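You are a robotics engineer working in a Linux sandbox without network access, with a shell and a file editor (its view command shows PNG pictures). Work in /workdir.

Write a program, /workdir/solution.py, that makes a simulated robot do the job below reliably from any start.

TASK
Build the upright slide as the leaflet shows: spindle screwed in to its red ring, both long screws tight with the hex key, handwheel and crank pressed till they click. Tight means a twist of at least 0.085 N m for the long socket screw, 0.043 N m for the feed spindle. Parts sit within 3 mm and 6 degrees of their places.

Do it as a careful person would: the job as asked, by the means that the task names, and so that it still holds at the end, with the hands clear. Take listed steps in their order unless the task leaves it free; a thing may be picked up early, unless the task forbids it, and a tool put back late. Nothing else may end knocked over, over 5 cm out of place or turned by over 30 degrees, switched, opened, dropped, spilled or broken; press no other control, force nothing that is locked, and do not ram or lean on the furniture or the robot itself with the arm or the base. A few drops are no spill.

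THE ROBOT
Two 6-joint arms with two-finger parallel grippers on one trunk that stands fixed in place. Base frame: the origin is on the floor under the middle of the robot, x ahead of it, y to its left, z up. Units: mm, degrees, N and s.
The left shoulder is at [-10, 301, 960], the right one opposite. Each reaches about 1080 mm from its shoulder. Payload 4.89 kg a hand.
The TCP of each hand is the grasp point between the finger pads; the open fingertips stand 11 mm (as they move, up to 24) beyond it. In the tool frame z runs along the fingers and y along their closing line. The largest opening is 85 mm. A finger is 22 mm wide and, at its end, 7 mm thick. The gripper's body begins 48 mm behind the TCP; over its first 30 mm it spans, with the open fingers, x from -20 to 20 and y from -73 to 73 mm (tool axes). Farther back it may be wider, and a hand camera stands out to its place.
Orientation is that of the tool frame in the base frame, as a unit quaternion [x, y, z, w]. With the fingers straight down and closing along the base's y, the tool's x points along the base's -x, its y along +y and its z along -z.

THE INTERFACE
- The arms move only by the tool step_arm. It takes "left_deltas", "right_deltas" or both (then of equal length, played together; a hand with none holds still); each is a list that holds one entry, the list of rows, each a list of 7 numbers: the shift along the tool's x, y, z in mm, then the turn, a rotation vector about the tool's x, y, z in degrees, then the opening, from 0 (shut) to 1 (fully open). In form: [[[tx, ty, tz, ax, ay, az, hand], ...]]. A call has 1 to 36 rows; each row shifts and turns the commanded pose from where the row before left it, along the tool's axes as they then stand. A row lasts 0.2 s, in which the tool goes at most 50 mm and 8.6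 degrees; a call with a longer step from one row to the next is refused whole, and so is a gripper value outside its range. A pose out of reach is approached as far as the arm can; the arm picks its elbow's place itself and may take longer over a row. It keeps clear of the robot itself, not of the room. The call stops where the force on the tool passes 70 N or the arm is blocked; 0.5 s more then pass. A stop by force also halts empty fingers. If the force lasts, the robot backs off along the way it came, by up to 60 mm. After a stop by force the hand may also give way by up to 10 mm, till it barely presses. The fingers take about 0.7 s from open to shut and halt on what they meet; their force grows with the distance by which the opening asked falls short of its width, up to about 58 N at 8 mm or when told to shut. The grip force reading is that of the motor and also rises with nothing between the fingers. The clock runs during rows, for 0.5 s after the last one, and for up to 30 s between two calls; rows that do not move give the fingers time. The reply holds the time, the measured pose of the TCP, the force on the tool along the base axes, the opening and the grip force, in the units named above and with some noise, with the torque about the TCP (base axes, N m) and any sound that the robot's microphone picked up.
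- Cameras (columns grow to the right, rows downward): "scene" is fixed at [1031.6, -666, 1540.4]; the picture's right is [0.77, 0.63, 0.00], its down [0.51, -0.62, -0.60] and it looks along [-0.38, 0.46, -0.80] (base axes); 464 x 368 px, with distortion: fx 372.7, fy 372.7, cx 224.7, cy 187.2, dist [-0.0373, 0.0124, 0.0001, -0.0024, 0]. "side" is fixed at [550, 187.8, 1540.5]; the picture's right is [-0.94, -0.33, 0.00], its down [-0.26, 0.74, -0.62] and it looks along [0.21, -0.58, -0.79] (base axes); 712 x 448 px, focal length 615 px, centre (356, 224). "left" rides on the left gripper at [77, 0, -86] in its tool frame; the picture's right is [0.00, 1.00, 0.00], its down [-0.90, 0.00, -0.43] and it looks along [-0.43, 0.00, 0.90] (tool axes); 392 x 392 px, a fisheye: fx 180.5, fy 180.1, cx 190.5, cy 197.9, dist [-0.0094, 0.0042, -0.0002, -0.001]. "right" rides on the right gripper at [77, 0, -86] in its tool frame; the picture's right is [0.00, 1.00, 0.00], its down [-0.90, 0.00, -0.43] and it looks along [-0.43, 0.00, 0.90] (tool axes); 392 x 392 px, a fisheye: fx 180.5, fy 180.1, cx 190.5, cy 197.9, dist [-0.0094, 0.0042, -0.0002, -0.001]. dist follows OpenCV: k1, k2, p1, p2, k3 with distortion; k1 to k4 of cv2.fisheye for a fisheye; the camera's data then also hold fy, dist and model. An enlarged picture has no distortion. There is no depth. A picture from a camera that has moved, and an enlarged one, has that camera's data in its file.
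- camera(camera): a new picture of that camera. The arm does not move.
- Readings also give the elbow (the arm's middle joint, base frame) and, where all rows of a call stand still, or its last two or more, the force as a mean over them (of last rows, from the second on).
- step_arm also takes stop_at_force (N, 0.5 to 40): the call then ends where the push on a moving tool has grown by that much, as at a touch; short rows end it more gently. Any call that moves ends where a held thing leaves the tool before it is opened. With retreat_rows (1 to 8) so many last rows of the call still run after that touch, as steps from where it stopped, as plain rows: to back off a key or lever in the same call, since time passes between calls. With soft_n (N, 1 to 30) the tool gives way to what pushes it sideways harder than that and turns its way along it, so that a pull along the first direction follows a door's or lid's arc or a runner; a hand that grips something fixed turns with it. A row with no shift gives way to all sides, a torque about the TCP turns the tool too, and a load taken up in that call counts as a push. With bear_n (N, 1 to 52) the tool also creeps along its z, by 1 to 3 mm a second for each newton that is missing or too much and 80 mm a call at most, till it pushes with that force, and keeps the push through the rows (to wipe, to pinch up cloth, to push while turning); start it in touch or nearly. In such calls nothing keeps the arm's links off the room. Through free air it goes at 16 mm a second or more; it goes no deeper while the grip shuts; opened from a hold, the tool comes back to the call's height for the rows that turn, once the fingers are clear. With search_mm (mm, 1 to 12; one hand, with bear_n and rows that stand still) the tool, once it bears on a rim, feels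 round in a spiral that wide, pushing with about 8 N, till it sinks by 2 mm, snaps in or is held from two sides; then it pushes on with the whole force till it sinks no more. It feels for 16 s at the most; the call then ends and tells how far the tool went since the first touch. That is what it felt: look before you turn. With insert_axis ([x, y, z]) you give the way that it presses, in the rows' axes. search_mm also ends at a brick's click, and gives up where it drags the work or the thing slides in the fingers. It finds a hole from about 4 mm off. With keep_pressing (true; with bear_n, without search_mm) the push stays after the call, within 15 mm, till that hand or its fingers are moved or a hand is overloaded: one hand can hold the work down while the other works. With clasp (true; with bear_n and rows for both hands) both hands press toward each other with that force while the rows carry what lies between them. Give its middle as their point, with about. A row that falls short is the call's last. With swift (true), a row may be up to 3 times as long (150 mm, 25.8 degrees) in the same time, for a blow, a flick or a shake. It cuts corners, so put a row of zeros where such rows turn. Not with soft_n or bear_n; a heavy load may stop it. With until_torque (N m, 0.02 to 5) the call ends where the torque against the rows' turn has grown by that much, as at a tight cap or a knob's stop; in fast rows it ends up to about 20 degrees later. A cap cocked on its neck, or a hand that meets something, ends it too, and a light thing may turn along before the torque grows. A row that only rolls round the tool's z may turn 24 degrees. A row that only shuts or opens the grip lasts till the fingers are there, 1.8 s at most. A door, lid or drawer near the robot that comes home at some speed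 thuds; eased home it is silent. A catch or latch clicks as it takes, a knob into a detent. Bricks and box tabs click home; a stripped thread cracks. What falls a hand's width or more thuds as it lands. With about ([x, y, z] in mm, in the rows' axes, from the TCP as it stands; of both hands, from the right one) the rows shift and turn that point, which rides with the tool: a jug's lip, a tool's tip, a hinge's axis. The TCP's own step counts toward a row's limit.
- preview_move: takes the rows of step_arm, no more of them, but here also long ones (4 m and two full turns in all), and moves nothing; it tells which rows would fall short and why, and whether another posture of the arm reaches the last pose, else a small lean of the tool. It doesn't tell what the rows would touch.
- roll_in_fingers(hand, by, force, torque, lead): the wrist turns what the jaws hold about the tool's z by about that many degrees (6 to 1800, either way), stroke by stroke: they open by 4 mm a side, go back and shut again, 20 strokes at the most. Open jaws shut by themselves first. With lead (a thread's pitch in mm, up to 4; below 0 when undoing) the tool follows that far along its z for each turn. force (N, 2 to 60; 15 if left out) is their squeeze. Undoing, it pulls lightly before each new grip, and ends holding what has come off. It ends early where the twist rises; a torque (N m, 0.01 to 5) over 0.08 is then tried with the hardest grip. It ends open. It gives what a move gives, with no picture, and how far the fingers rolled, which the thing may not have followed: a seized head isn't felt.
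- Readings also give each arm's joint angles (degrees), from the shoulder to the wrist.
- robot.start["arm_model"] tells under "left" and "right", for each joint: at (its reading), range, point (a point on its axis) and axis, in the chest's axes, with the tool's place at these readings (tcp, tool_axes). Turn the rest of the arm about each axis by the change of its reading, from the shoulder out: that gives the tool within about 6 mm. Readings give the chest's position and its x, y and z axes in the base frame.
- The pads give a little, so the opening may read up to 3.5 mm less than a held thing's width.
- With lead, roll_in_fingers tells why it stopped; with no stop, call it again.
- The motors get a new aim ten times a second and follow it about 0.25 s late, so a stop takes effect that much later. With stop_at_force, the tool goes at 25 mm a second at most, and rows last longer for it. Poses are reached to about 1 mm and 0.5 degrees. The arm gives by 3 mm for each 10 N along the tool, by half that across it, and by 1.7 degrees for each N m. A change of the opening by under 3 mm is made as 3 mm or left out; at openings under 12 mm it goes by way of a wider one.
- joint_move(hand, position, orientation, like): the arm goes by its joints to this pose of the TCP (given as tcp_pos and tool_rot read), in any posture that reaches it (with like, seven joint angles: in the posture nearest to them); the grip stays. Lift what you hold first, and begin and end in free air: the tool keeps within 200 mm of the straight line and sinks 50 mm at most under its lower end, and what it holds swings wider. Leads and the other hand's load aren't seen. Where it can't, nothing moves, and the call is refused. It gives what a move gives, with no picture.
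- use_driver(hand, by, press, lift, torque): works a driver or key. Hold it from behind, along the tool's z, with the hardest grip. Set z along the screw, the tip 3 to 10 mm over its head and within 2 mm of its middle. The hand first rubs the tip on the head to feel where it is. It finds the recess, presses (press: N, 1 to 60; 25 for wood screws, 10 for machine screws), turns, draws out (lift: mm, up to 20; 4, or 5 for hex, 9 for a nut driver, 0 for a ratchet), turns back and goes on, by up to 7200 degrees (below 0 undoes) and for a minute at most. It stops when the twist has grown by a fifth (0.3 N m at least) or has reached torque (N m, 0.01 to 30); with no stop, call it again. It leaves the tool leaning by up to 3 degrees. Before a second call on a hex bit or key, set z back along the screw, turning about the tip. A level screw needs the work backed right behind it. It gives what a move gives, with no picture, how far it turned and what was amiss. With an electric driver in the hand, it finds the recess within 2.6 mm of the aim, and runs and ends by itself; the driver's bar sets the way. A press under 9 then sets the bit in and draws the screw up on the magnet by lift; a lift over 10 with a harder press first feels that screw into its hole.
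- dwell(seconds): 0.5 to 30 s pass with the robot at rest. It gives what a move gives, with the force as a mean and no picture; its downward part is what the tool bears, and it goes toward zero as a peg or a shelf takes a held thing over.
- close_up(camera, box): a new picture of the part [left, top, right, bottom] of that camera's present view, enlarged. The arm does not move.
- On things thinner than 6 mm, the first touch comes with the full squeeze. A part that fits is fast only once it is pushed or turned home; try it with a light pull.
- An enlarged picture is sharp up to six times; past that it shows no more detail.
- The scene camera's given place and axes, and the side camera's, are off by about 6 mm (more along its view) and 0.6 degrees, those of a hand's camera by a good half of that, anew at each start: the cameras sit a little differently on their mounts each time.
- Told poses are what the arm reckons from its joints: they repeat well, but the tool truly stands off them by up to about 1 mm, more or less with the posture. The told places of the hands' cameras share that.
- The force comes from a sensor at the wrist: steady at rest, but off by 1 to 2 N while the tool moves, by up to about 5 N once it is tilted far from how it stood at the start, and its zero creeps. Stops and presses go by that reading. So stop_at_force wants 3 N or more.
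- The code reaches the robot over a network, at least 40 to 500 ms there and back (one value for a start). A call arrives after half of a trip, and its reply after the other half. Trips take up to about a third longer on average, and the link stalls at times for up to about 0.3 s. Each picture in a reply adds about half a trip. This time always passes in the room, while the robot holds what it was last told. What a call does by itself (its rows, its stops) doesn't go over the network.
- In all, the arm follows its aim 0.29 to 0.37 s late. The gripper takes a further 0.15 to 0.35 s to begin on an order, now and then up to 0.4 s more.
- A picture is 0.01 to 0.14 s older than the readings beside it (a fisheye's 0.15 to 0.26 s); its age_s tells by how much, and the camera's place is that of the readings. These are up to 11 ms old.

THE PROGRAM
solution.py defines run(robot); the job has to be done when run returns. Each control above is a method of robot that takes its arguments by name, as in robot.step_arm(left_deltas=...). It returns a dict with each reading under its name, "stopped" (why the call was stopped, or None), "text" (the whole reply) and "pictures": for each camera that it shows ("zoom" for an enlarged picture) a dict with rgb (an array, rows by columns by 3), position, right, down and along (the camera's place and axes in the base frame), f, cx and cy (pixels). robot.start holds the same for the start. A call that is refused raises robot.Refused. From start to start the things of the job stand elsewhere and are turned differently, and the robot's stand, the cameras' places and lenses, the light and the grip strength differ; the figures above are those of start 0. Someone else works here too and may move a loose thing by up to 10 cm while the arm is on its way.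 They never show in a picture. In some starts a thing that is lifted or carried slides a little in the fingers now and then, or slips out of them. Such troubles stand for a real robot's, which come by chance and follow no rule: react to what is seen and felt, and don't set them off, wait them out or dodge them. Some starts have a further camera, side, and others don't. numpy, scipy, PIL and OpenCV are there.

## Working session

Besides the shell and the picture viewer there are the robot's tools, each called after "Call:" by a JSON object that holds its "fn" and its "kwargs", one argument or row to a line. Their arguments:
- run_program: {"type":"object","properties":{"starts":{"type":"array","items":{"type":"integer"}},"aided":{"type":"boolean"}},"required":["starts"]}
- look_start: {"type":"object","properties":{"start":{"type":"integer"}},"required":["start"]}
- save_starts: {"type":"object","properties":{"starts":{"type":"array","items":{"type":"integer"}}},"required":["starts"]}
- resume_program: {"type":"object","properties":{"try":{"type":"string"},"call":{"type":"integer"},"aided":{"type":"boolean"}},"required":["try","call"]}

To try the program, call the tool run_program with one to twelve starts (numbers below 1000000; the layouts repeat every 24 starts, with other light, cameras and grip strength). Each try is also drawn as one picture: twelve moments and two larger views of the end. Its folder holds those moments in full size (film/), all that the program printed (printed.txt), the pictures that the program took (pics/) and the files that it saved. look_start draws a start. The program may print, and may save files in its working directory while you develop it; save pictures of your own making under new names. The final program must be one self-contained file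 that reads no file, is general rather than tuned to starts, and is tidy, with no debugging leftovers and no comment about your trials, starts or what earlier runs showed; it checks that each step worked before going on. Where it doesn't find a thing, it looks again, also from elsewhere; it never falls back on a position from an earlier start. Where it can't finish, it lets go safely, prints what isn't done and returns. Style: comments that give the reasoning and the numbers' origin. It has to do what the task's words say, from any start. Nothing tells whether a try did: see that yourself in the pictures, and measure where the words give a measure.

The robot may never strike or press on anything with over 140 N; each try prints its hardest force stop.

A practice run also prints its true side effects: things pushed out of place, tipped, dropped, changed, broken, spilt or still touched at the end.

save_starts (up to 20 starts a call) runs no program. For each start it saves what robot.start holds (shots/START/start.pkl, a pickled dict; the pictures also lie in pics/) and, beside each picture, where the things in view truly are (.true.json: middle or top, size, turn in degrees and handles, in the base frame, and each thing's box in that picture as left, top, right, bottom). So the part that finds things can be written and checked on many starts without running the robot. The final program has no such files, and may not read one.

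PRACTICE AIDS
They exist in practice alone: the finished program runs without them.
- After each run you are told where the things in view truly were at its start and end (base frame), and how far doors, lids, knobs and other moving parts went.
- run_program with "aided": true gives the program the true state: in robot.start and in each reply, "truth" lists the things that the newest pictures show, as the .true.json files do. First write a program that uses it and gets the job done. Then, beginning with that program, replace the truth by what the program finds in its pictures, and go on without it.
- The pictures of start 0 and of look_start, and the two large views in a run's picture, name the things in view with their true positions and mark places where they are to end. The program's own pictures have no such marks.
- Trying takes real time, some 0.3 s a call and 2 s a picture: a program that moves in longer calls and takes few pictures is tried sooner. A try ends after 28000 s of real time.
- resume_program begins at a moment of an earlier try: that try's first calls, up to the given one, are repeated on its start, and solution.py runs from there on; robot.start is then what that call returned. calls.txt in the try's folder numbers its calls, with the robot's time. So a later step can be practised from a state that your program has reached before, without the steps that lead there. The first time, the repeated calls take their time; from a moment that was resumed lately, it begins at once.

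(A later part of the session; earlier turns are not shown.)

```bash
cd /workdir && grep -B8 -A2 "pick RAISED" runs/049_start5/log.txt | cut -c1-230; awk '/gate/{p=1} p' runs/049_start6/log.txt | grep -v " look \|settle\|survey\|measure_hold\| face " | cut -c1-230 | grep -i "key\|column\|spindle\|setback\|roll_in\|touch\|lower_onto\|thrust" | head -60
```

```text
[ 400.2|174]     step_arm {'stop_at_force': 8, 'soft_n': 3} [762.0, -71.7, 847.0] F [0.0, -1.0, -1.6] T [-0.08, -0.34, 0.08] w 68.0 stopped in row 11 (right hand): the force on the tool changed by as mu
[ 400.2|174] lower_onto ('miss', array([0.99, 0.02, 2.59])) cpu 0.6
[ 405.1|177] stand ('key', array([773.88, -71.71, 797.23])) cpu 1.9
[ 419.5|182] look tilt 0 dist 175 f 532 cpu 0.5
[ 419.5|182]   match19 find_again column q0.99 [ 0.33 -1.   -0.25] [ 903.09 -359.08  747.76] truth guide column [ 1.29  0.38 -0.76] tilt 90
[ 419.5|182]   match20 find_again face q1.00 [-0.17 -0.57 -0.34] [ 886.33 -457.69  747.76] 
[ 430.0|186]   settle [  0.71   0.15 -14.87] 0.36 [-0.59  0.05  0.43] 0.36 [-0.49  0.05 -0.07] 0.36
[ 433.1|187]     step_arm {'stop_at_force': 6} [903.3, -366.6, 768.2] F [0.2, -0.2, 0.3] T [0.07, 0.02, -0.01] w 27.7 
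[ 437.8|190] pick RAISED the fingers did not close on the column
[ 437.8|190] ##   setback: the fingers did not close on the column
[ 441.2|193] look tilt 0 dist 176 f 420 cpu 0.2
[ 340.2|153]   match12 find_again key q0.86 [-0.13  0.28  0.53] [ 884.32 -483.67  747.95] truth blue hex key [-0.75 -0.05  0.05] tilt 90
[ 340.2|153]   match14 find_again key q0.86 [-0.13  0.28  0.53] [ 884.32 -483.67  747.95] truth blue hex key [-0.75 -0.05  0.05] tilt 90
[ 361.2|161] pick ('key', '[ 900.31 -385.6   763.15] z[-0.09 -0.57 -0.82] yaw 81', 75, 'w', 68.0, 'hold', '[72.7   0.   69.52] z[-0.82  0.   -0.57] yaw -90') cpu 0.1
[ 368.5|166]   match17 hold key q0.94 [-0.13  0.14 -0.16 -0.06 -0.44 -0.07] [860.9  -62.63 768.79] truth blue hex key [0.03 0.21 0.21] tilt 35
[ 374.1|170]   match18 seat key q0.80 [0.04] [824.97 -72.29 794.23] truth blue hex key [0.03 0.11 0.37] tilt 0
[ 382.6|173] lower_onto ('miss', array([-0.43,  0.34,  0.74])) cpu 0.7
[ 387.1|176] stand ('key', array([825.22, -71.97, 796.65])) cpu 1.8
[ 392.1|180]   match19 find_again column q0.99 [-0.02 -0.27 -0.03] [ 814.4  -278.28  747.18] truth guide column [-0.37  0.1  -0.18] tilt 90
[ 407.1|187] pick ('column', '[ 830.55 -189.75  764.57] z[ 0.  0. -1.] yaw 80', 28, 'w', 14.1, 'hold', '[89.85  0.   17.02] z[-1. -0.  0.] yaw -180') cpu 0.0
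[ 415.4|191]   match21 hold column q0.93 [-0.41 -0.    0.1  -1.22 -0.07  0.02] [ 804.51 -181.08  763.  ] truth guide column [ 0.35  0.28 -0.15] tilt 90
[ 424.6|196] relocate ('column', array([ 795.4 , -229.75,  747.18])) cpu 0.9
[ 427.3|199]   match22 find_again column q0.99 [0.06 0.16 0.44] [ 804.48 -180.11  747.18] truth guide column [-0.56 -0.69 -0.18] tilt 90
[ 443.9|206] pick ('column', '[ 788.   -271.01  766.94] z[ 0.06  0.34 -0.94] yaw 80', 21, 'w', 14.1, 'hold', '[-80.66   0.    49.57] z[ 0.94 -0.   -0.34] yaw -180') cpu 0.1
[ 455.1|212]   match26 hold column q0.70 [-0.09 -0.04  0.14  0.23 -0.03 -0.01] [ 775.01 -345.4   795.73] truth guide column [-0.01  0.19  0.22] tilt 110
[ 460.8|216]   match27 seat column q0.75 [0.05] [ 896.34 -247.74  780.03] truth guide column [0.68 0.45 0.98] tilt 180
[ 467.5|219] lower_onto ('miss', array([-0.46, -0.25, -1.17])) cpu 0.7
[ 471.7|222] attempt ('=======', 'fit', [('column', -24.0)], True) cpu 5.5
[ 474.1|224]   match28 inspect column q0.87 [ 0.65 -0.51] [ 780.27 -139.62  744.25] truth guide column [ 0.18  0.19 -0.25] tilt 0
[ 486.4|230] pick ('column', '[ 779.35 -140.8   848.36] z[ 0.01  0.01 -1.  ] yaw -140', 28, 'w', 14.1, 'hold', '[  0.73  -0.   104.26] z[-0.01 -0.   -1.  ] yaw 130') cpu 0.0
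[ 496.4|237]   match31 hold column q0.92 [-0.27  0.19 -0.83  0.51  0.08] [ 962.38 -321.46  770.47] truth guide column [-0.89  0.54  0.53] tilt 1
[ 501.2|241]   match32 seat column q0.84 [0.05] [ 893.68 -294.22  780.32] truth guide column [-0.61  0.17 -0.32] tilt 0
[ 511.4|246] lower_onto ('miss', array([ 0.35, -0.33, -0.23])) cpu 0.7
[ 515.6|249] attempt ('=======', 'fit', [('column', 24.0)], True) cpu 2.0
[ 561.0|272] lower_onto ('miss', array([-0.22,  0.66,  0.65])) cpu 0.8
[ 619.7|302] lower_onto ('miss', array([ 0.02, -0.61,  1.19])) cpu 0.9
[ 630.7|310] ##   setback: the table is not where it was
[ 707.7|355] lower_onto ('miss', array([ 0.4 ,  0.26, -0.2 ])) cpu 0.6
[ 716.4|362]   match51 find_again spindle q0.81 [ 0.08  0.43 -0.08] [ 850.39 -379.08  749.19] truth feed spindle [-0.06  0.5  -0.19] tilt 90
[ 716.4|362]   match53 find_again spindle q0.81 [ 0.09  0.46 -0.09] [ 850.43 -379.09  749.19] truth feed spindle [-0.09  0.51 -0.19] tilt 90
[ 732.0|369] pick ('spindle', '[ 796.11 -332.76  767.71] z[ 0.26 -0.22 -0.94] yaw -40', 24, 'w', 9.9, 'hold', '[-60.69   0.    41.39] z[ 0.94 -0.   -0.35] yaw 180') cpu 0.0
[ 744.0|376]   match57 hold spindle q0.89 [ 0.02  0.01  0.27 -0.19  0.51  0.07] [ 792.64 -182.52  824.63] truth feed spindle [0.7  0.22 0.03] tilt 70
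[ 750.6|380]   match58 seat spindle q0.92 [0.15] [ 895.86 -271.68  830.64] truth feed spindle [ 0.43 -0.49  0.86] tilt 1
[ 759.8|385] lower_onto ('miss', array([-0.18,  0.2 , -1.08])) cpu 0.9
[ 759.8|385] attempt ('=======', 'bring', [('spindle', 0)], True) cpu 2.8
[ 842.8|395]     roll_in_fingers {'by': 1800, 'force': 20, 'torque': 0.1, 'lead': 1.5} [893.3, -271.3, 888.5] F [-0.1, 0.0, 0.2] T [0.01, 0.0, 0.0] w 15.7  fingers rolled: 1190.0 strokes: 7
[ 904.9|396]     roll_in_fingers {'by': 1800, 'force': 20, 'torque': 0.1, 'lead': 1.5} [894.9, -271.7, 885.2] F [0.3, 0.1, 0.5] T [-0.03, 0.05, 0.0] w 15.7  fingers rolled: 900.0 strokes: 6
[ 929.0|397]     roll_in_fingers {'by': 1800, 'force': 20, 'torque': 0.1, 'lead': 1.5} [894.8, -271.8, 885.0] F [0.3, -0.3, 0.2] T [0.04, 0.03, -0.01] w 15.7 the twist at the wrist rose to the torque asked for fingers rolled: 87.0
[ 937.1|401] touch -0.049413780845611655 cpu 0.0
[ 938.0|402] attempt ('=======', 'screw_in_spindle', [], True) cpu 0.9
[ 941.5|405]   match60 find_again thrust ring q0.93 [-0.82 -0.51] [ 974.19 -203.16  740.25] truth thrust ring [-0.19  0.16 -0.75] tilt 0
[ 955.7|412] pick ('thrust ring', '[ 973.2 -202.8  765.9] z[ 0.16 -0.06 -0.98] yaw -20', 34, 'w', 20.0, 'hold', '[ 4.05  0.   25.23] z[-0.17 -0.   -0.99] yaw -20') cpu 0.1
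[ 957.0|413] ##   setback: the thrust ring left the fingers
[ 965.7|419]   match62 find_again thrust ring q0.89 [-0.02 -0.01] [ 973.64 -203.    740.25] truth thrust ring [ 0.36  0.   -0.75] tilt 0
[ 965.7|419]   match63 find_again thrust ring q0.89 [-0.02 -0.01] [ 973.64 -203.    740.25] truth thrust ring [ 0.36  0.   -0.75] tilt 0
[ 983.4|428] pick ('thrust ring', '[ 972.58 -203.01  765.9 ] z[ 0.17  0.   -0.98] yaw 0', 34, 'w', 19.2, 'hold', '[ 3.74  0.   24.98] z[-0.17 -0.   -0.98] yaw 0') cpu 0.1
[ 994.7|435]   match67 hold thrust ring q0.96 [-0.03  0.05 -0.22 -0.34 -0.03] [ 894.91 -271.8   904.44] truth thrust ring [ 0.1  -0.19 -0.94] tilt 0
[1005.2|438] lower_onto ('miss', array([ 0.2 , -0.09, -0.11])) cpu 0.9
[1009.5|441] attempt ('=======', 'fit', [('thrust ring', 0)], True) cpu 4.4
[1057.5|469] lower_onto ('miss', array([0.  , 0.38, 0.  ])) cpu 0.8
[1066.2|476] ##   setback: the screw is out of reach
[1097.8|478] ##   setback: the screw is out of reach
[1129.3|480] ##   setback: the screw is out of reach
[1160.9|482] ##   setback: the screw is out of reach
[1192.5|484] ##   setback: the screw is out of reach
[1224.0|486] ##   setback: the screw is out of reach
[1255.6|488] ##   setback: the screw is out of reach
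[1287.2|490] ##   setback: the screw is out of reach
[1322.0|491] ## Not done: putting a screw in; putting a screw in; tightening a screw; tightening a screw; putting the key back; fitting the collar; fitting the handwheel; pressing the handwheel home; fitting the crank; pressing th
```

```bash
cd /workdir; ls; wc -l p*.py; cat build.sh; cat p6_job.py
```

```text
__pycache__
a1.py
a10.py
a11.py
a12.py
a2.py
a3.py
a4.py
a5.py
a6.py
a7.py
a8.py
a9.py
an1.py
an2.py
bak
base.py
build.sh
d1.py
d18.py
d2.py
d21.py
d22.py
d23.py
d24.py
d25.py
data.pkl
dbg.py
dbg1.py
dbg2.py
dbg3.py
dbg4.py
drops.py
dv.py
e1.py
e10.py
e11.py
e12.py
e13.py
e14.py
e15.py
e16.py
e17.py
e18.py
e19.py
e2.py
e20.py
e21.py
e22.py
e23.py
e24.py
e3.py
e4.py
e5.py
e6.py
e7.py
e8.py
e9.py
ed.py
fake.py
farstat.py
holdset.py
hooks.py
hooks_drop.py
hooks_dropall.py
hooks_rec.py
keyslides.py
lay.py
leaf.py
leaflets.pkl
leans.py
mk.sh
mock.py
mockall.sh
moves.py
oddv.py
p1_shapes.py
p2_vision.py
p3_bench.py
p4_hand.py
p5_grasp.py
p6_job.py
pics
plan_test.py
r025.py
rect.py
runs
sheet.py
shots
solution.py
start0
stats.py
t1.py
t2.py
t_corner.py
t_h2.py
t_h3.py
t_key.py
t_odd.py
t_odd2.py
t_odd3.py
t_rod.py
t_seat.py
t_sunk.py
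t_survey.py
t_wheel.py
tmp
tools.py
v.py
x1.py
x2.py
x3.py
x4.py
   339 p1_shapes.py
   254 p2_vision.py
   261 p3_bench.py
   478 p4_hand.py
   106 p5_grasp.py
   921 p6_job.py
    40 plan_test.py
  2399 total
#!/bin/bash
cd /workdir; cat p1_shapes.py p2_vision.py p3_bench.py p4_hand.py p5_grasp.py p6_job.py "$@" > solution.py; python3 -m py_compile solution.py


# ------------------------------------------------------------------------------------ finding

class Lookout:
    """Keeps what is known of the bench up to date."""

    def __init__(self, robot):
        self.robot, self.bench = robot, Bench()
        self.hands = [Hand(robot, name, self.bench) for name in ("left", "right")]
        self.hands[0].other, self.hands[1].other = self.hands[::-1]
        self.hand = None  # the one that works
        self.built = []  # the foot and what has been fitted
        self.lost = []  # the parts whose places aren't known
        self.pictures = []  # of surveys that did not find them all
        self.setbacks = 0  # in all
        self.tries = 0  # that have failed at the present step

    def named(self, kind):
        return [part for part in self.bench.parts if part.name == kind]

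    def unfitted(self, kind):
        for part in self.named(kind):
            if part not in self.built:
                return part
        raise Setback(f"the {kind} has not been found")

    @property
    def foot(self):
        return self.built[0] if self.built else self.unfitted("foot")

    @property
    def key(self):
        return self.unfitted("key")

    def find_bench(self):
        """Finds the racks, picks the nearer arm for the work and calibrates its camera."""
        pictures, bench = self.robot.start["pictures"], self.bench
        if self.setbacks:
            for hand in self.hands:
                hand.draw_in()
            pictures = {name: self.robot.camera(camera=name)["pictures"][name] for name in pictures}
        score, frame = rack_guesses([Picture(data) for data in pictures.values()])[0]
        if score < 0.15:
            raise Setback("the racks are not to be seen")
        bench.set_frame(frame)
        hand = self.hand = min(self.hands, key=lambda hand: length(hand.shoulder - bench.middle))
        hand.other.park()
        hand.set_fingers(0)
        picture = hand.look(Thing(RACKS, frame).middle, 230, 270)

        def fit_racks(frame, plays):
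            found = match(picture, Thing(RACKS, frame), plays)
            if found.quality < 0.5:
                raise Setback("the racks are not where they seemed to be")
            bench.set_frame(found.pose)

        def column_tops():
            return np.array([column.top for column in self.named("column")])

        fit_racks(frame, flat_play(Thing(RACKS, frame).middle, 30, 6) + [Play(Z, 8)])
        sightings = hand.sight(column_tops())
        tops = hand.calibrate(sightings, column_tops(), height_error=10)
        # Pictures give the height to 2 mm only, which is too coarse for the flat parts.
        tops += hand.touch(tops[0]) * Z
        hand.rise(15)
        tops = hand.calibrate(sightings, tops, height_error=0.1)
        picture.pose = picture.tool @ hand.mount
        fit_racks(shift((tops - column_tops()).mean(0)) @ bench.frame, flat_play(tops.mean(0), 1, 2))
        self.lost = [Thing(SHAPES[kind], None, kind) for kind in LOOSE_PARTS]

    def overview(self):
        """Pictures that cover the mat; after a setback they are taken from other places."""
        self.bench.unsurveyed = True
        if self.hand.held is None:
            self.hand.set_fingers(0)
        aside = 40 * upright((0, 0, 0), 140 * self.setbacks)[:3, 0] * (self.setbacks > 0)
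        pictures = []
        # The fingers hide a corner of each picture, so the views overlap by half.
        for row, y in enumerate((90, -60, -210, -360)):
            for x in (-20, 95, 210)[::(-1) ** row]:
                with contextlib.suppress(Unreachable):
                    pictures.append(self.hand.look(carry(self.bench.frame, aside + [x, y, 0]), 290, 320))
        return pictures

    def survey(self):
        """Looks over the mat for the parts whose places aren't known, the large ones first."""
        self.pictures = self.pictures[-12:] + self.overview()
        self.bench.find_leaflet(self.pictures)
        for part in sorted(self.lost, key=lambda part: -np.prod(part.shape.high - part.shape.low)):
            poses = self.bench.recognise(self.pictures, part)
            if part.has_fallen:  # with so many ways to lie, only a close look tells
                poses.sort(key=lambda pose: sum(length(pose[:3, 3] - spot) < 25 for spot in part.missed_at))
                poses = filter(lambda pose: pose is not None, (self.look_for(part, pose) for pose in poses[:4]))
            pose = next(iter(poses), None)
            if pose is not None:
                part.pose, part.hole = pose, None
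            if pose is not None or part.hole:  # what is not on the mat may be in its hole after all
                self.lost.remove(part)
                self.bench.parts.append(part)
        if self.lost:
            missing = ", ".join(part.name for part in self.lost)
            for part in self.lost:
                part.has_fallen = True
            # It may have been taken for another part, so the next survey starts afresh.
            for part in self.loose():
                self.lose(part)
            raise Setback(f"not found: {missing}")
        self.bench.unsurveyed, self.pictures = False, []

    def look_for(self, part, pose):
        """How a fallen part lies that is thought to have about this pose; None if it isn't there."""
        spot, field = Thing(part.shape, pose).middle, length(part.shape.high - part.shape.low) + 50
        level_hand = tool_pose(spot, heading(-self.hand.pose[:3, 0]))
        with contextlib.suppress(Unreachable):
            picture = self.hand.look(spot, field, max(160, 1.45 * field), level_hand)
            for pose in self.bench.recognise([picture], part, least_quality=0.72):
                return which_way_up(picture, part, pose)
        return None

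    def loose(self):
        """The parts that lie on the mat."""
        return [part for part in self.bench.parts
                if part not in self.built and part is not self.hand.held and not part.hole]

    def lose(self, part):
        self.bench.parts.remove(part)
        self.lost.append(part)

    def find_again(self, picture, part):
        """The pose of a part that lies on the mat near where it was, or None."""
        found = match_lying(picture, part, 10, 8)
        if found.quality < 0.9:
            found = max(found, match_lying(picture, part, 30, 15), key=lambda found: found.quality)
        # A block that has been pushed along itself still has three quarters of its edges in
        # line.  Only once it has been searched for in vain is a low quality put down to the light.
        return found.pose if found.quality > (0.8 if self.tries < 2 else 0.6) else None

    def inspect(self, part):
        """Measures a part that is not yet fitted from straight above."""
        top = part.middle + (part.corners()[:, 2].max() - part.middle[2]) * Z
        field = 2 * length(part.corners()[:, :2] - top[:2]).max() + 20
        picture = self.hand.look(top, field, max(160, 1.45 * field)).behind(self.bench.known)
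        if part.hole:
            pivot = carry(part.pose, part.hole.depth / 2 * Z)
            plays = [Play(Z, 12, pivot)] * (part.name == "key")
            lean = min(np.degrees(2 / part.hole.depth), 8)  # the holes are up to 2 mm too wide
            found = match(picture, part, plays + [Play(axis, lean, pivot) for axis in (X, Y)])
            pose = found.pose if found.quality > 0.6 else None
        else:
            pose = self.find_again(picture, part)
        if pose is None:
            self.lose(part)
            raise Setback(f"the {part.name} is not where it was")
        part.pose = pose
        if part.name == "handwheel":
            _, part.pose = find_crank_hole(picture, pose)
            part.pose = match(picture, part, [Play(Z, 3, part.position)]).pose

    def look_at_foot(self, like=None):
        """A picture from high enough over the slide for its upper parts not to hide the foot."""
        top = self.foot.top
        stack = max(part.corners()[:, 2].max() for part in self.built) - top[2]
        return self.hand.look(top, 170, 250 + stack * (stack > 110), like)

    def track_foot(self, like=None):
        """Measures the foot afresh and moves all that is built with it."""
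        foot = self.foot
        pose = self.find_again(self.look_at_foot(like).behind(self.bench.parts), foot)
        motion = (self.search_foot() if pose is None else pose) @ inverse(foot.pose)
        for part in self.built:
            part.pose = motion @ part.pose

    def search_foot(self):
        """The pose of a foot that has been pushed aside, which is taken to turn it but little."""
        pictures, was = self.overview(), self.foot.pose
        pose = next(iter(self.bench.recognise(pictures, self.foot, instead_of=self.built)), None)
        self.bench.unsurveyed = False
        if pose is None:
            raise Setback("the foot is not to be found")
        return pose if pose[:3, 0] @ was[:3, 0] > 0 else pose @ turn(Z, 180)

    def aim(self, marks, like):
        """The motion that takes these faces from where they should be to where they are seen."""
        expected = np.array([mark.position for mark in marks])
        middle = expected.mean(0)
        picture = self.hand.look(middle, 45 + length(expected[-1] - expected[0]), 140, like).behind(self.built)
        found = [match(picture, mark, flat_play(mark.position, 4.5)) for mark in marks]
        if min(mark.quality for mark in found) < 0.5:
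            raise Setback("the seat is not to be seen")
        seen = np.array([mark.pose[:3, 3] for mark in found])
        spin = wrapped(heading(seen[-1] - seen[0]) - heading(expected[-1] - expected[0]))
        return shift(seen.mean(0) - middle) @ turn(Z, spin, middle)


# ----------------------------------------------------------------------------------- handling

NUDGES = [0 * X] + [0.8 * upright((0, 0, 0), angle)[:3, 0] for angle in (0, 120, 240, 60, 180, 300)]
HEIGHT_SLACK = 2.0  # felt heights repeat to 0.7 mm, and the arm is off by up to 1 mm
FITTING_LEANS = (0, 10, -10)
ANY_LEAN = (0, 15, -15, 25, -25, 35, -35, 45, -45, 55, -55)
TIPPING_LEANS = (20, -20, 35, -35, 45, -45)  # a part that lies is stood up by a quarter turn of the hand
LAYING_LEANS = (0, 15, -15, 30, -30, 45, -45, -55, -65, -75)  # past 45, the camera would touch the mat


def leaning(hold, lean):
    """How a part that is held like this stands if the hand has this lean."""
    return tool_pose((0, 0, 0), 0, lean) @ hold


class Handler(Lookout):
    """Picks parts up and puts them down."""

    def __init__(self, robot):
        super().__init__(robot)
        self.bad_grasps = []  # the tool's poses at grasps that have just gone wrong
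        self.origin = None  # the pose and hole from which the held part was taken

    def plans(self, part, places, lift):
        """The grasps with which a part can be taken up and fitted at one of the places."""
        leans = FITTING_LEANS if part.pose[2, 2] > 0.9 else TIPPING_LEANS
        if part.hole and part is self.key:  # it can't be moved nearer first
            leans = FITTING_LEANS + (20, -20, 30, -30)
        verdicts = {}
        for grasp in grasps(self.hand, part, leans, GRIPS[part.name][0]):
            # Grasps that differ only by a round part's own spin fare alike at the places.
            kind = (grasp.hold[:3, 2:] if len(places) > 2 else grasp.hold[:3]).round(1) + 0.0
            if kind.tobytes() not in verdicts:
                verdicts[kind.tobytes()] = best_placing(self.hand, part, grasp.hold, grasp.width, places, lift)
            if verdicts[kind.tobytes()] is not None:
                yield grasp

    def is_usable(self, grasp):
        """Whether there is a way to a grasp and it is unlike those that have gone wrong."""
        return (all(length(rotation_between(grasp.pose, pose)) > 12 or length((grasp.pose - pose)[:3, 3]) > 25
                    for pose in self.bad_grasps) and self.hand.route(self.approach(grasp)) is not None)

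    def approach(self, grasp):
        return self.hand.raised(shift(HOVER * Z) @ grasp.pose, grasp.pose[2, 3] + HOVER + 15)

    def fetch(self, part, places, lift):
        """Takes up a part such that it can be fitted at one of the places from `lift` above."""
        for _ in range(4):
            self.inspect(part)
            grasp = next(filter(self.is_usable, itertools.islice(self.plans(part, places, lift), 10)), None)
            if grasp is not None:
                return self.pick(part, grasp)
            if part.hole:
                break
            self.relocate(part, lambda: any(self.plans(part, places, lift)))
        self.bad_grasps.clear()
        raise Setback(f"no way to take hold of the {part.name}")

    def pick(self, part, grasp):
        hand, hole = self.hand, part.hole
        hand.travel(self.approach(grasp))
        hand.set_fingers(grasp.opening)
        hand.settle(shift(HOVER * Z) @ grasp.pose, within=0.5)
        self.bad_grasps.append(grasp.pose)
        if hand.lower(hand.pose[2, 3] - grasp.pose[2, 3], force=6, step=2.5):
            short = hand.pose[2, 3] - grasp.pose[2, 3]
            hand.rise(1 if short < 2 else HOVER)
            if short >= 2:
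                raise Setback(f"the fingers met something above the {part.name}")
        hand.set_fingers(0)
        if not -4 < hand.width - grasp.width < 2.5:
            hand.set_fingers(grasp.opening)
            hand.rise(HOVER)
            raise Setback(f"the fingers did not close on the {part.name}")
        self.bad_grasps.clear()
        self.origin = part.pose, hole
        # Closing has centred the part between the pads.
        hold = inverse(hand.pose) @ part.pose
        hand.held, hand.held_width, hand.is_askew, part.hole = part, hand.width, False, None
        hand.hold = hand.rough_hold = shift(-(hold - grasp.hold)[1, 3] * Y) @ hold
< truncated lines 400-733 >
... obstacles = hand.obstacles(ignore=[self.foot])

        def is_clear(x, z, yaws, room):
            tools = (pose @ tool_pose((x, 0, z), yaw) for yaw in yaws)
            return (hand.clearance(tool, obstacles, 68, None, room, ARM_MARGIN + 8) >= room for tool in tools)

        yaws = heading(pose[:3, 3] - hand.shoulder) - heading(pose[:3, 0]) + np.arange(-150, 151, 60)
        return (all(all(is_clear(x, 230, yaws, 15)) and sum(is_clear(x, 310, yaws, 15)) > 3 for x in BOTH_COLUMNS)
                and any(is_clear(0, 73, (0, 180), 5)))

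    def has_spare_room(self):
        """Whether the foot has room even if it is set down a little off its place."""
        return all(suppose(self.foot, self.has_room, pose=shift(3 * way) @ self.foot.pose) for way in (X, -X, Y, -Y))

    def ready_foot(self):
        self.put_away()
        self.return_key()
        for _ in range(4):
            self.inspect(self.foot)
            if self.has_room():
                # The foot is labelled on both sides, so the slots may as well face the robot.
                if self.foot.pose[:3, 1] @ (self.foot.position - self.hand.shoulder) < 0:
                    self.foot.pose = self.foot.pose @ turn(Z, 180)
                self.built = [self.foot]
                return
            self.relocate(self.foot, self.has_spare_room)
        raise Setback("no room round the foot")

    def lay_out(self):
        """Brings round the parts that the arm could not get at past the finished slide."""
        def is_open(part):
            return suppose(self.foot, lambda: any(self.any_grasps(part)), shape=FINISHED_SLIDE)

        self.put_away()
        for part in itertools.filterfalse(is_open, self.loose()):
            self.inspect(part)
            self.move(part, functools.partial(is_open, part))

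    def bring(self, seat, fall=0):
        """Fetches a part and holds it on its seat, or `fall` above; returns it and its place."""
        hand, entry = self.hand, seat.entry - seat.home - fall

        def places():
            return [self.foot.pose @ upright([seat.x, 0, seat.home + fall], spin) for spin in seat.spins]

        # Where trying again has not helped, a new grasp may.
        if hand.held is None or hand.held.name != seat.kind or self.tries in (2, 4):
            self.put_away()
            self.return_key()
            self.fetch(self.unfitted(seat.kind), places(), entry + 12)
        part, like = hand.held, self.placing(places(), entry + 12) @ inverse(hand.hold)
        self.track_foot(like)
        marks = [Thing(shape, self.foot.pose @ shift([x, 0, z])) for shape, x, z in seat.marks]
        place = self.aim(marks, like) @ self.placing(places(), entry + 12)
        home = shift(-fall * Z) @ place
        try:
            self.lower_onto(place, entry, is_rest=not fall)
        except Dropped:
            part.pose = home
            if not self.is_seated(part):
                raise
        self.built.append(part)
        return part, home

    def fit(self, seat, fall=0):
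        """Fits a part; one that could not be felt home is looked at afterward."""
        part, home = self.bring(seat, fall)
        if self.hand.held:
            self.let_go(home)
        if fall and not self.is_seated(part):
            self.built.remove(part)
            raise Dropped(part)

    def is_seated(self, part):
        """Whether a picture of the slide shows the part where it should be."""
        picture = self.look_at_foot()
        if part.name == "buffer ring":  # half hidden by its column, but unmistakably red
            return picture.likeness(COLOURS[part.name], around(carry(part.pose, 8 * Z), 20)).max() > 0.4
        return match(picture.behind(self.built), part, flat_play(part.position, 1)).quality > 0.75

    def screw_in_spindle(self):
        """Rolls the spindle in by hand until its red ring stops it, and feels that it is down."""
        hand, spindle = self.hand, self.built[-1]
        if hand.held is spindle and length(carry(hand.hold, [0 * Z, 70 * Z])[:, :2]).max() > 1.5:
            self.let_go(spindle.pose)  # the wrist has to roll about the spindle's own axis
        if hand.held is not spindle:
            self.track_foot()
            self.close_round(spindle)
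        hand.held = None
        for _ in range(5):
            stopped = hand.call("roll_in_fingers", hand=hand.name, by=1800, force=20,
                                torque=SPINDLE_TWIST, lead=SPINDLE_PITCH)
            if stopped:
                break
        hand.opening = hand.width
        hand.back_off()
        spindle.pose = self.foot.pose @ shift((SPINDLE_SEAT.home - SPINDLE_TRAVEL) * Z)
        proud = hand.touch(spindle.top)
        hand.rise(15)
        if not stopped or "twist" not in stopped or proud > HEIGHT_SLACK:
            spindle.pose = shift(max(proud, 0) * Z) @ spindle.pose
            raise Setback("the spindle is not down to its ring")

    def close_round(self, part):
        """Puts the open fingers round a fitted part."""
        hand = self.hand
        grasp = next(grasps(hand, part, [0], GRIPS[part.name][0]), None)
        if grasp is None:
            raise Setback(f"no room for the fingers round the {part.name}")
        hand.travel(shift(HOVER * Z) @ grasp.pose)
        hand.set_fingers(grasp.opening)
        hand.settle(shift(HOVER * Z) @ grasp.pose)
        if hand.lower(HOVER, force=6, step=2.5):
            hand.rise(HOVER)
            raise Setback(f"the fingers met something above the {part.name}")

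    def tighten(self, seat):
        """Drives a screw down with the key, which is taken anew from its rack if it has slid."""
        spot = carry(self.foot.pose, seat.x * X)
        screw = min(self.named("screw"), key=lambda screw: length(screw.position - spot))
        for _ in range(8):
            if self.hand.held is not self.key or self.hand.slide > SLIDE:
                self.put_away()
            self.bring_key(screw)
            try:
                if self.drive(screw, self.foot.position[2] + seat.home - SCREW_TRAVEL):
                    return
            except Dropped:
                pose = moved_to(self.key.pose, screw.top - SOCKET_DEPTH * Z)
                self.origin = pose, Hole(pose, SOCKET_DEPTH, SCREW_HEAD)  # it may well stand in the socket
                raise
        raise Setback("the key does not stay put in the fingers")

    def bring_key(self, screw):
        """Holds the key over a screw's socket."""
        hand = self.hand
        if hand.held is None:
            if not self.key.hole:  # where it lies, it can't be gripped from behind
                self.return_key()
            self.fetch(self.key, [upright(screw.top, spin) for spin in EVERY_SPIN], 18)
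        self.track_foot()
        screw.pose = self.aim([Thing(SCREW_HEAD, shift(screw.top))], self.stroke_start(screw.top)) @ screw.pose
        self.check_hold()  # here, since the black tip would not show against the black plate
        if length(hand.hold[:2, 2]) > np.radians(3):
            self.put_away()
            raise Setback("the key has turned in the fingers")
        hand.travel(shift(18 * Z) @ self.stroke_start(screw.top))
        hand.measure_hold(is_at_seat=True)

    def stroke_start(self, tip):
        """The tool's pose with the key's tip at this point and the wrist wound back for a stroke."""
        hand = self.hand
        pose = tool_pose(tip, heading(tip - hand.shoulder))
        for _ in range(3):
            pose = shift(tip - carry(pose, hand.hold[:3, 3])) @ pose
            posture = hand.posture(pose)
            if posture is None:
                raise Setback("the screw is out of reach")
            pose = pose @ turn(Z, posture[0] - STROKE_START)
        return shift(tip - carry(pose, hand.hold[:3, 3])) @ pose

    def drive(self, screw, bottom):
        """Turns a screw stroke by stroke until the twist rises with the screw at height `bottom`.

        The socket's countersink centres a tip that comes within 1 mm.  There the key takes the
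        screw along by friction, and drops in as soon as their flats line up.  A stroke in which
        the key does not sink has missed the countersink, and the next is tried a little aside.
        Returns False if the key has slid too far in the fingers to go on.
        """
        hand, key = self.hand, self.hand.held
        aim = tip = screw.top
        nudges = iter(NUDGES[1:])
        for _ in range(24):
            if hand.slide > SLIDE:
                return False
            hand.settle(self.stroke_start(tip + 4 * Z), hand.hold[:3, 3], within=0.5)
            hand.lower(18, force=4, step=1.5, soft_n=1.5)
            start, idle = key.position, hand.reading("torque")[2]
            stopped = hand.roll(STROKE, about=hand.hold[:3, 3].tolist(), bear_n=6, soft_n=2,
                                until_torque=0.7 * SCREW_TWIST)
            sunk = start[2] - key.position[2]
            is_tight = stopped and self.pull_tight(bottom + screw.shape.high[2], idle)
            if is_tight or sunk > 0.45:
                left = (screw.position[2] - bottom) * (not is_tight) - STROKE / 360 * SCREW_PITCH
                screw.pose = shift((bottom + max(left, 0) - screw.position[2]) * Z) @ screw.pose
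            top = max(screw.top[2], key.position[2] + SOCKET_DEPTH)
            self.draw_key(top)
            if is_tight:
                return True
            nudge = 0 * X if sunk > 0.45 else next(nudges, None)
            if nudge is None:
                break
            tip = (start if sunk > 0.45 else aim + 1.7 * nudge) * [1, 1, 0] + top * Z
            hand.roll(hand.side * hand.reading("joint angles")[-1] - STROKE_START)
        raise Setback("the screw does not come tight")

    def pull_tight(self, top, idle):
        """After a stroke has been stopped: whether the screw's head is down at `top` and bears the twist."""
        hand = self.hand
        hand.measure_hold(is_at_seat=True)
        is_tight = False
        if hand.held.position[2] + SOCKET_DEPTH - top < HEIGHT_SLACK:
            # A stop slackens the twist, so it is built up again and read at rest.
            for _ in range(5):
                hand.roll(6, rest=3)
                is_tight = hand.reading("torque")[2] - idle > SCREW_TWIST
                if is_tight:
                    break
        hand.roll(-5)  # under twist the key might bind in the socket and lift the slide
        return is_tight

    def draw_key(self, top):
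        """Lifts the key's tip clear of a screw's head, however far the key slides in the fingers."""
        hand = self.hand
        for _ in range(4):
            lacking = top + 4 - hand.held.position[2]
            if lacking < 1.5:
                return
            # The push has wound the arm up by 3 mm, which the lift has to make good as well.
            hand.play([[0, 0, -(lacking + 3) / 2, 0, 0, 0]] * 2)
            hand.measure_hold(is_at_seat=True)

    def press(self):
        """Presses the part last fitted with shut fingertips, harder and harder until it clicks."""
        hand, part = self.hand, self.built[-1]
        hand.touch(part.top)
        hand.sounds.clear()
        for force in PRESS_FORCES:
            hand.play([np.zeros(6)] * 10, bear_n=force)
            if hand.sounds:
                break
        hand.back_off()
        if not hand.sounds:
            raise Setback(f"the {part.name} did not click")
        part.pose = shift(-1.2 * Z) @ part.pose

    def clear_hands(self):
        self.put_away()
        self.return_key()
        self.hand.travel(self.hand.raised(self.hand.pose, self.bench.height + 300))

    def give_up(self):
        """Puts down what is held, if need be right below the hand, and takes the hand away."""
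        hand = self.hand

        def release():
            if hand.held is not None:
                hand.lower(hand.pose[2, 3] - self.bench.height, force=6)
                self.let_go(hand.held.pose)

        if hand is not None:
            for step in (self.put_away, self.put_away, release, self.return_key, release,
                         functools.partial(hand.rise, 100, stop_at_force=10)):
                with contextlib.suppress(Setback):
                    step()

    def steps(self):
        do = functools.partial
        return [("finding the bench", self.find_bench),
                ("setting out the foot", self.ready_foot),
                ("laying the parts out", self.lay_out),
                *[("fitting a column", do(self.fit, seat)) for seat in COLUMN_SEATS],
                *[("fitting a buffer ring", do(self.fit, seat, RING_FALL)) for seat in RING_SEATS],
                ("fitting the table", do(self.fit, TABLE_SEAT)),
                ("starting the spindle", do(self.bring, SPINDLE_SEAT)),
                ("screwing the spindle in", self.screw_in_spindle),
                ("fitting the thrust ring", do(self.fit, THRUST_SEAT)),
                ("fitting the head plate", do(self.fit, PLATE_SEAT)),
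                *[("putting a screw in", do(self.fit, seat)) for seat in SCREW_SEATS],
                *[("tightening a screw", do(self.tighten, seat)) for seat in SCREW_SEATS],
                ("putting the key back", self.return_key),
                ("fitting the collar", do(self.fit, COLLAR_SEAT)),
                ("fitting the handwheel", do(self.fit, WHEEL_SEAT)),
                ("pressing the handwheel home", self.press),
                ("fitting the crank", do(self.fit, CRANK_SEAT)),
                ("pressing the crank home", self.press),
                ("clearing the hands", self.clear_hands)]

    def attempt(self, step):
        """Tries a step until it works; False if it never does."""
        is_cornered = False
        for self.tries in range(ATTEMPTS):
            try:
                if is_cornered:
                    self.hand.regroup()
                if self.hand and self.hand.is_askew:
                    self.put_away()
                if self.lost:
                    self.survey()
                for part in [part for part in self.bench.parts if part.has_fallen]:
                    self.recover(part)
                step()
                return True
            except Setback as trouble:
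                print(f"  setback: {trouble}")
                self.setbacks += 1
                is_cornered = isinstance(trouble, Unreachable)
                if isinstance(trouble, Dropped):
                    # It is looked for where it came from first, and then all over the mat.
                    trouble.part.pose, trouble.part.hole = self.origin
                    trouble.part.has_fallen = True
        return False


def run(robot):
    job = Job(robot)
    steps = job.steps()
    for number, (name, step) in enumerate(steps):
        if not job.attempt(step):
            job.give_up()
            print("Not done:", "; ".join(name for name, _ in steps[number:]))
            return
    print("The upright slide is built.")
```

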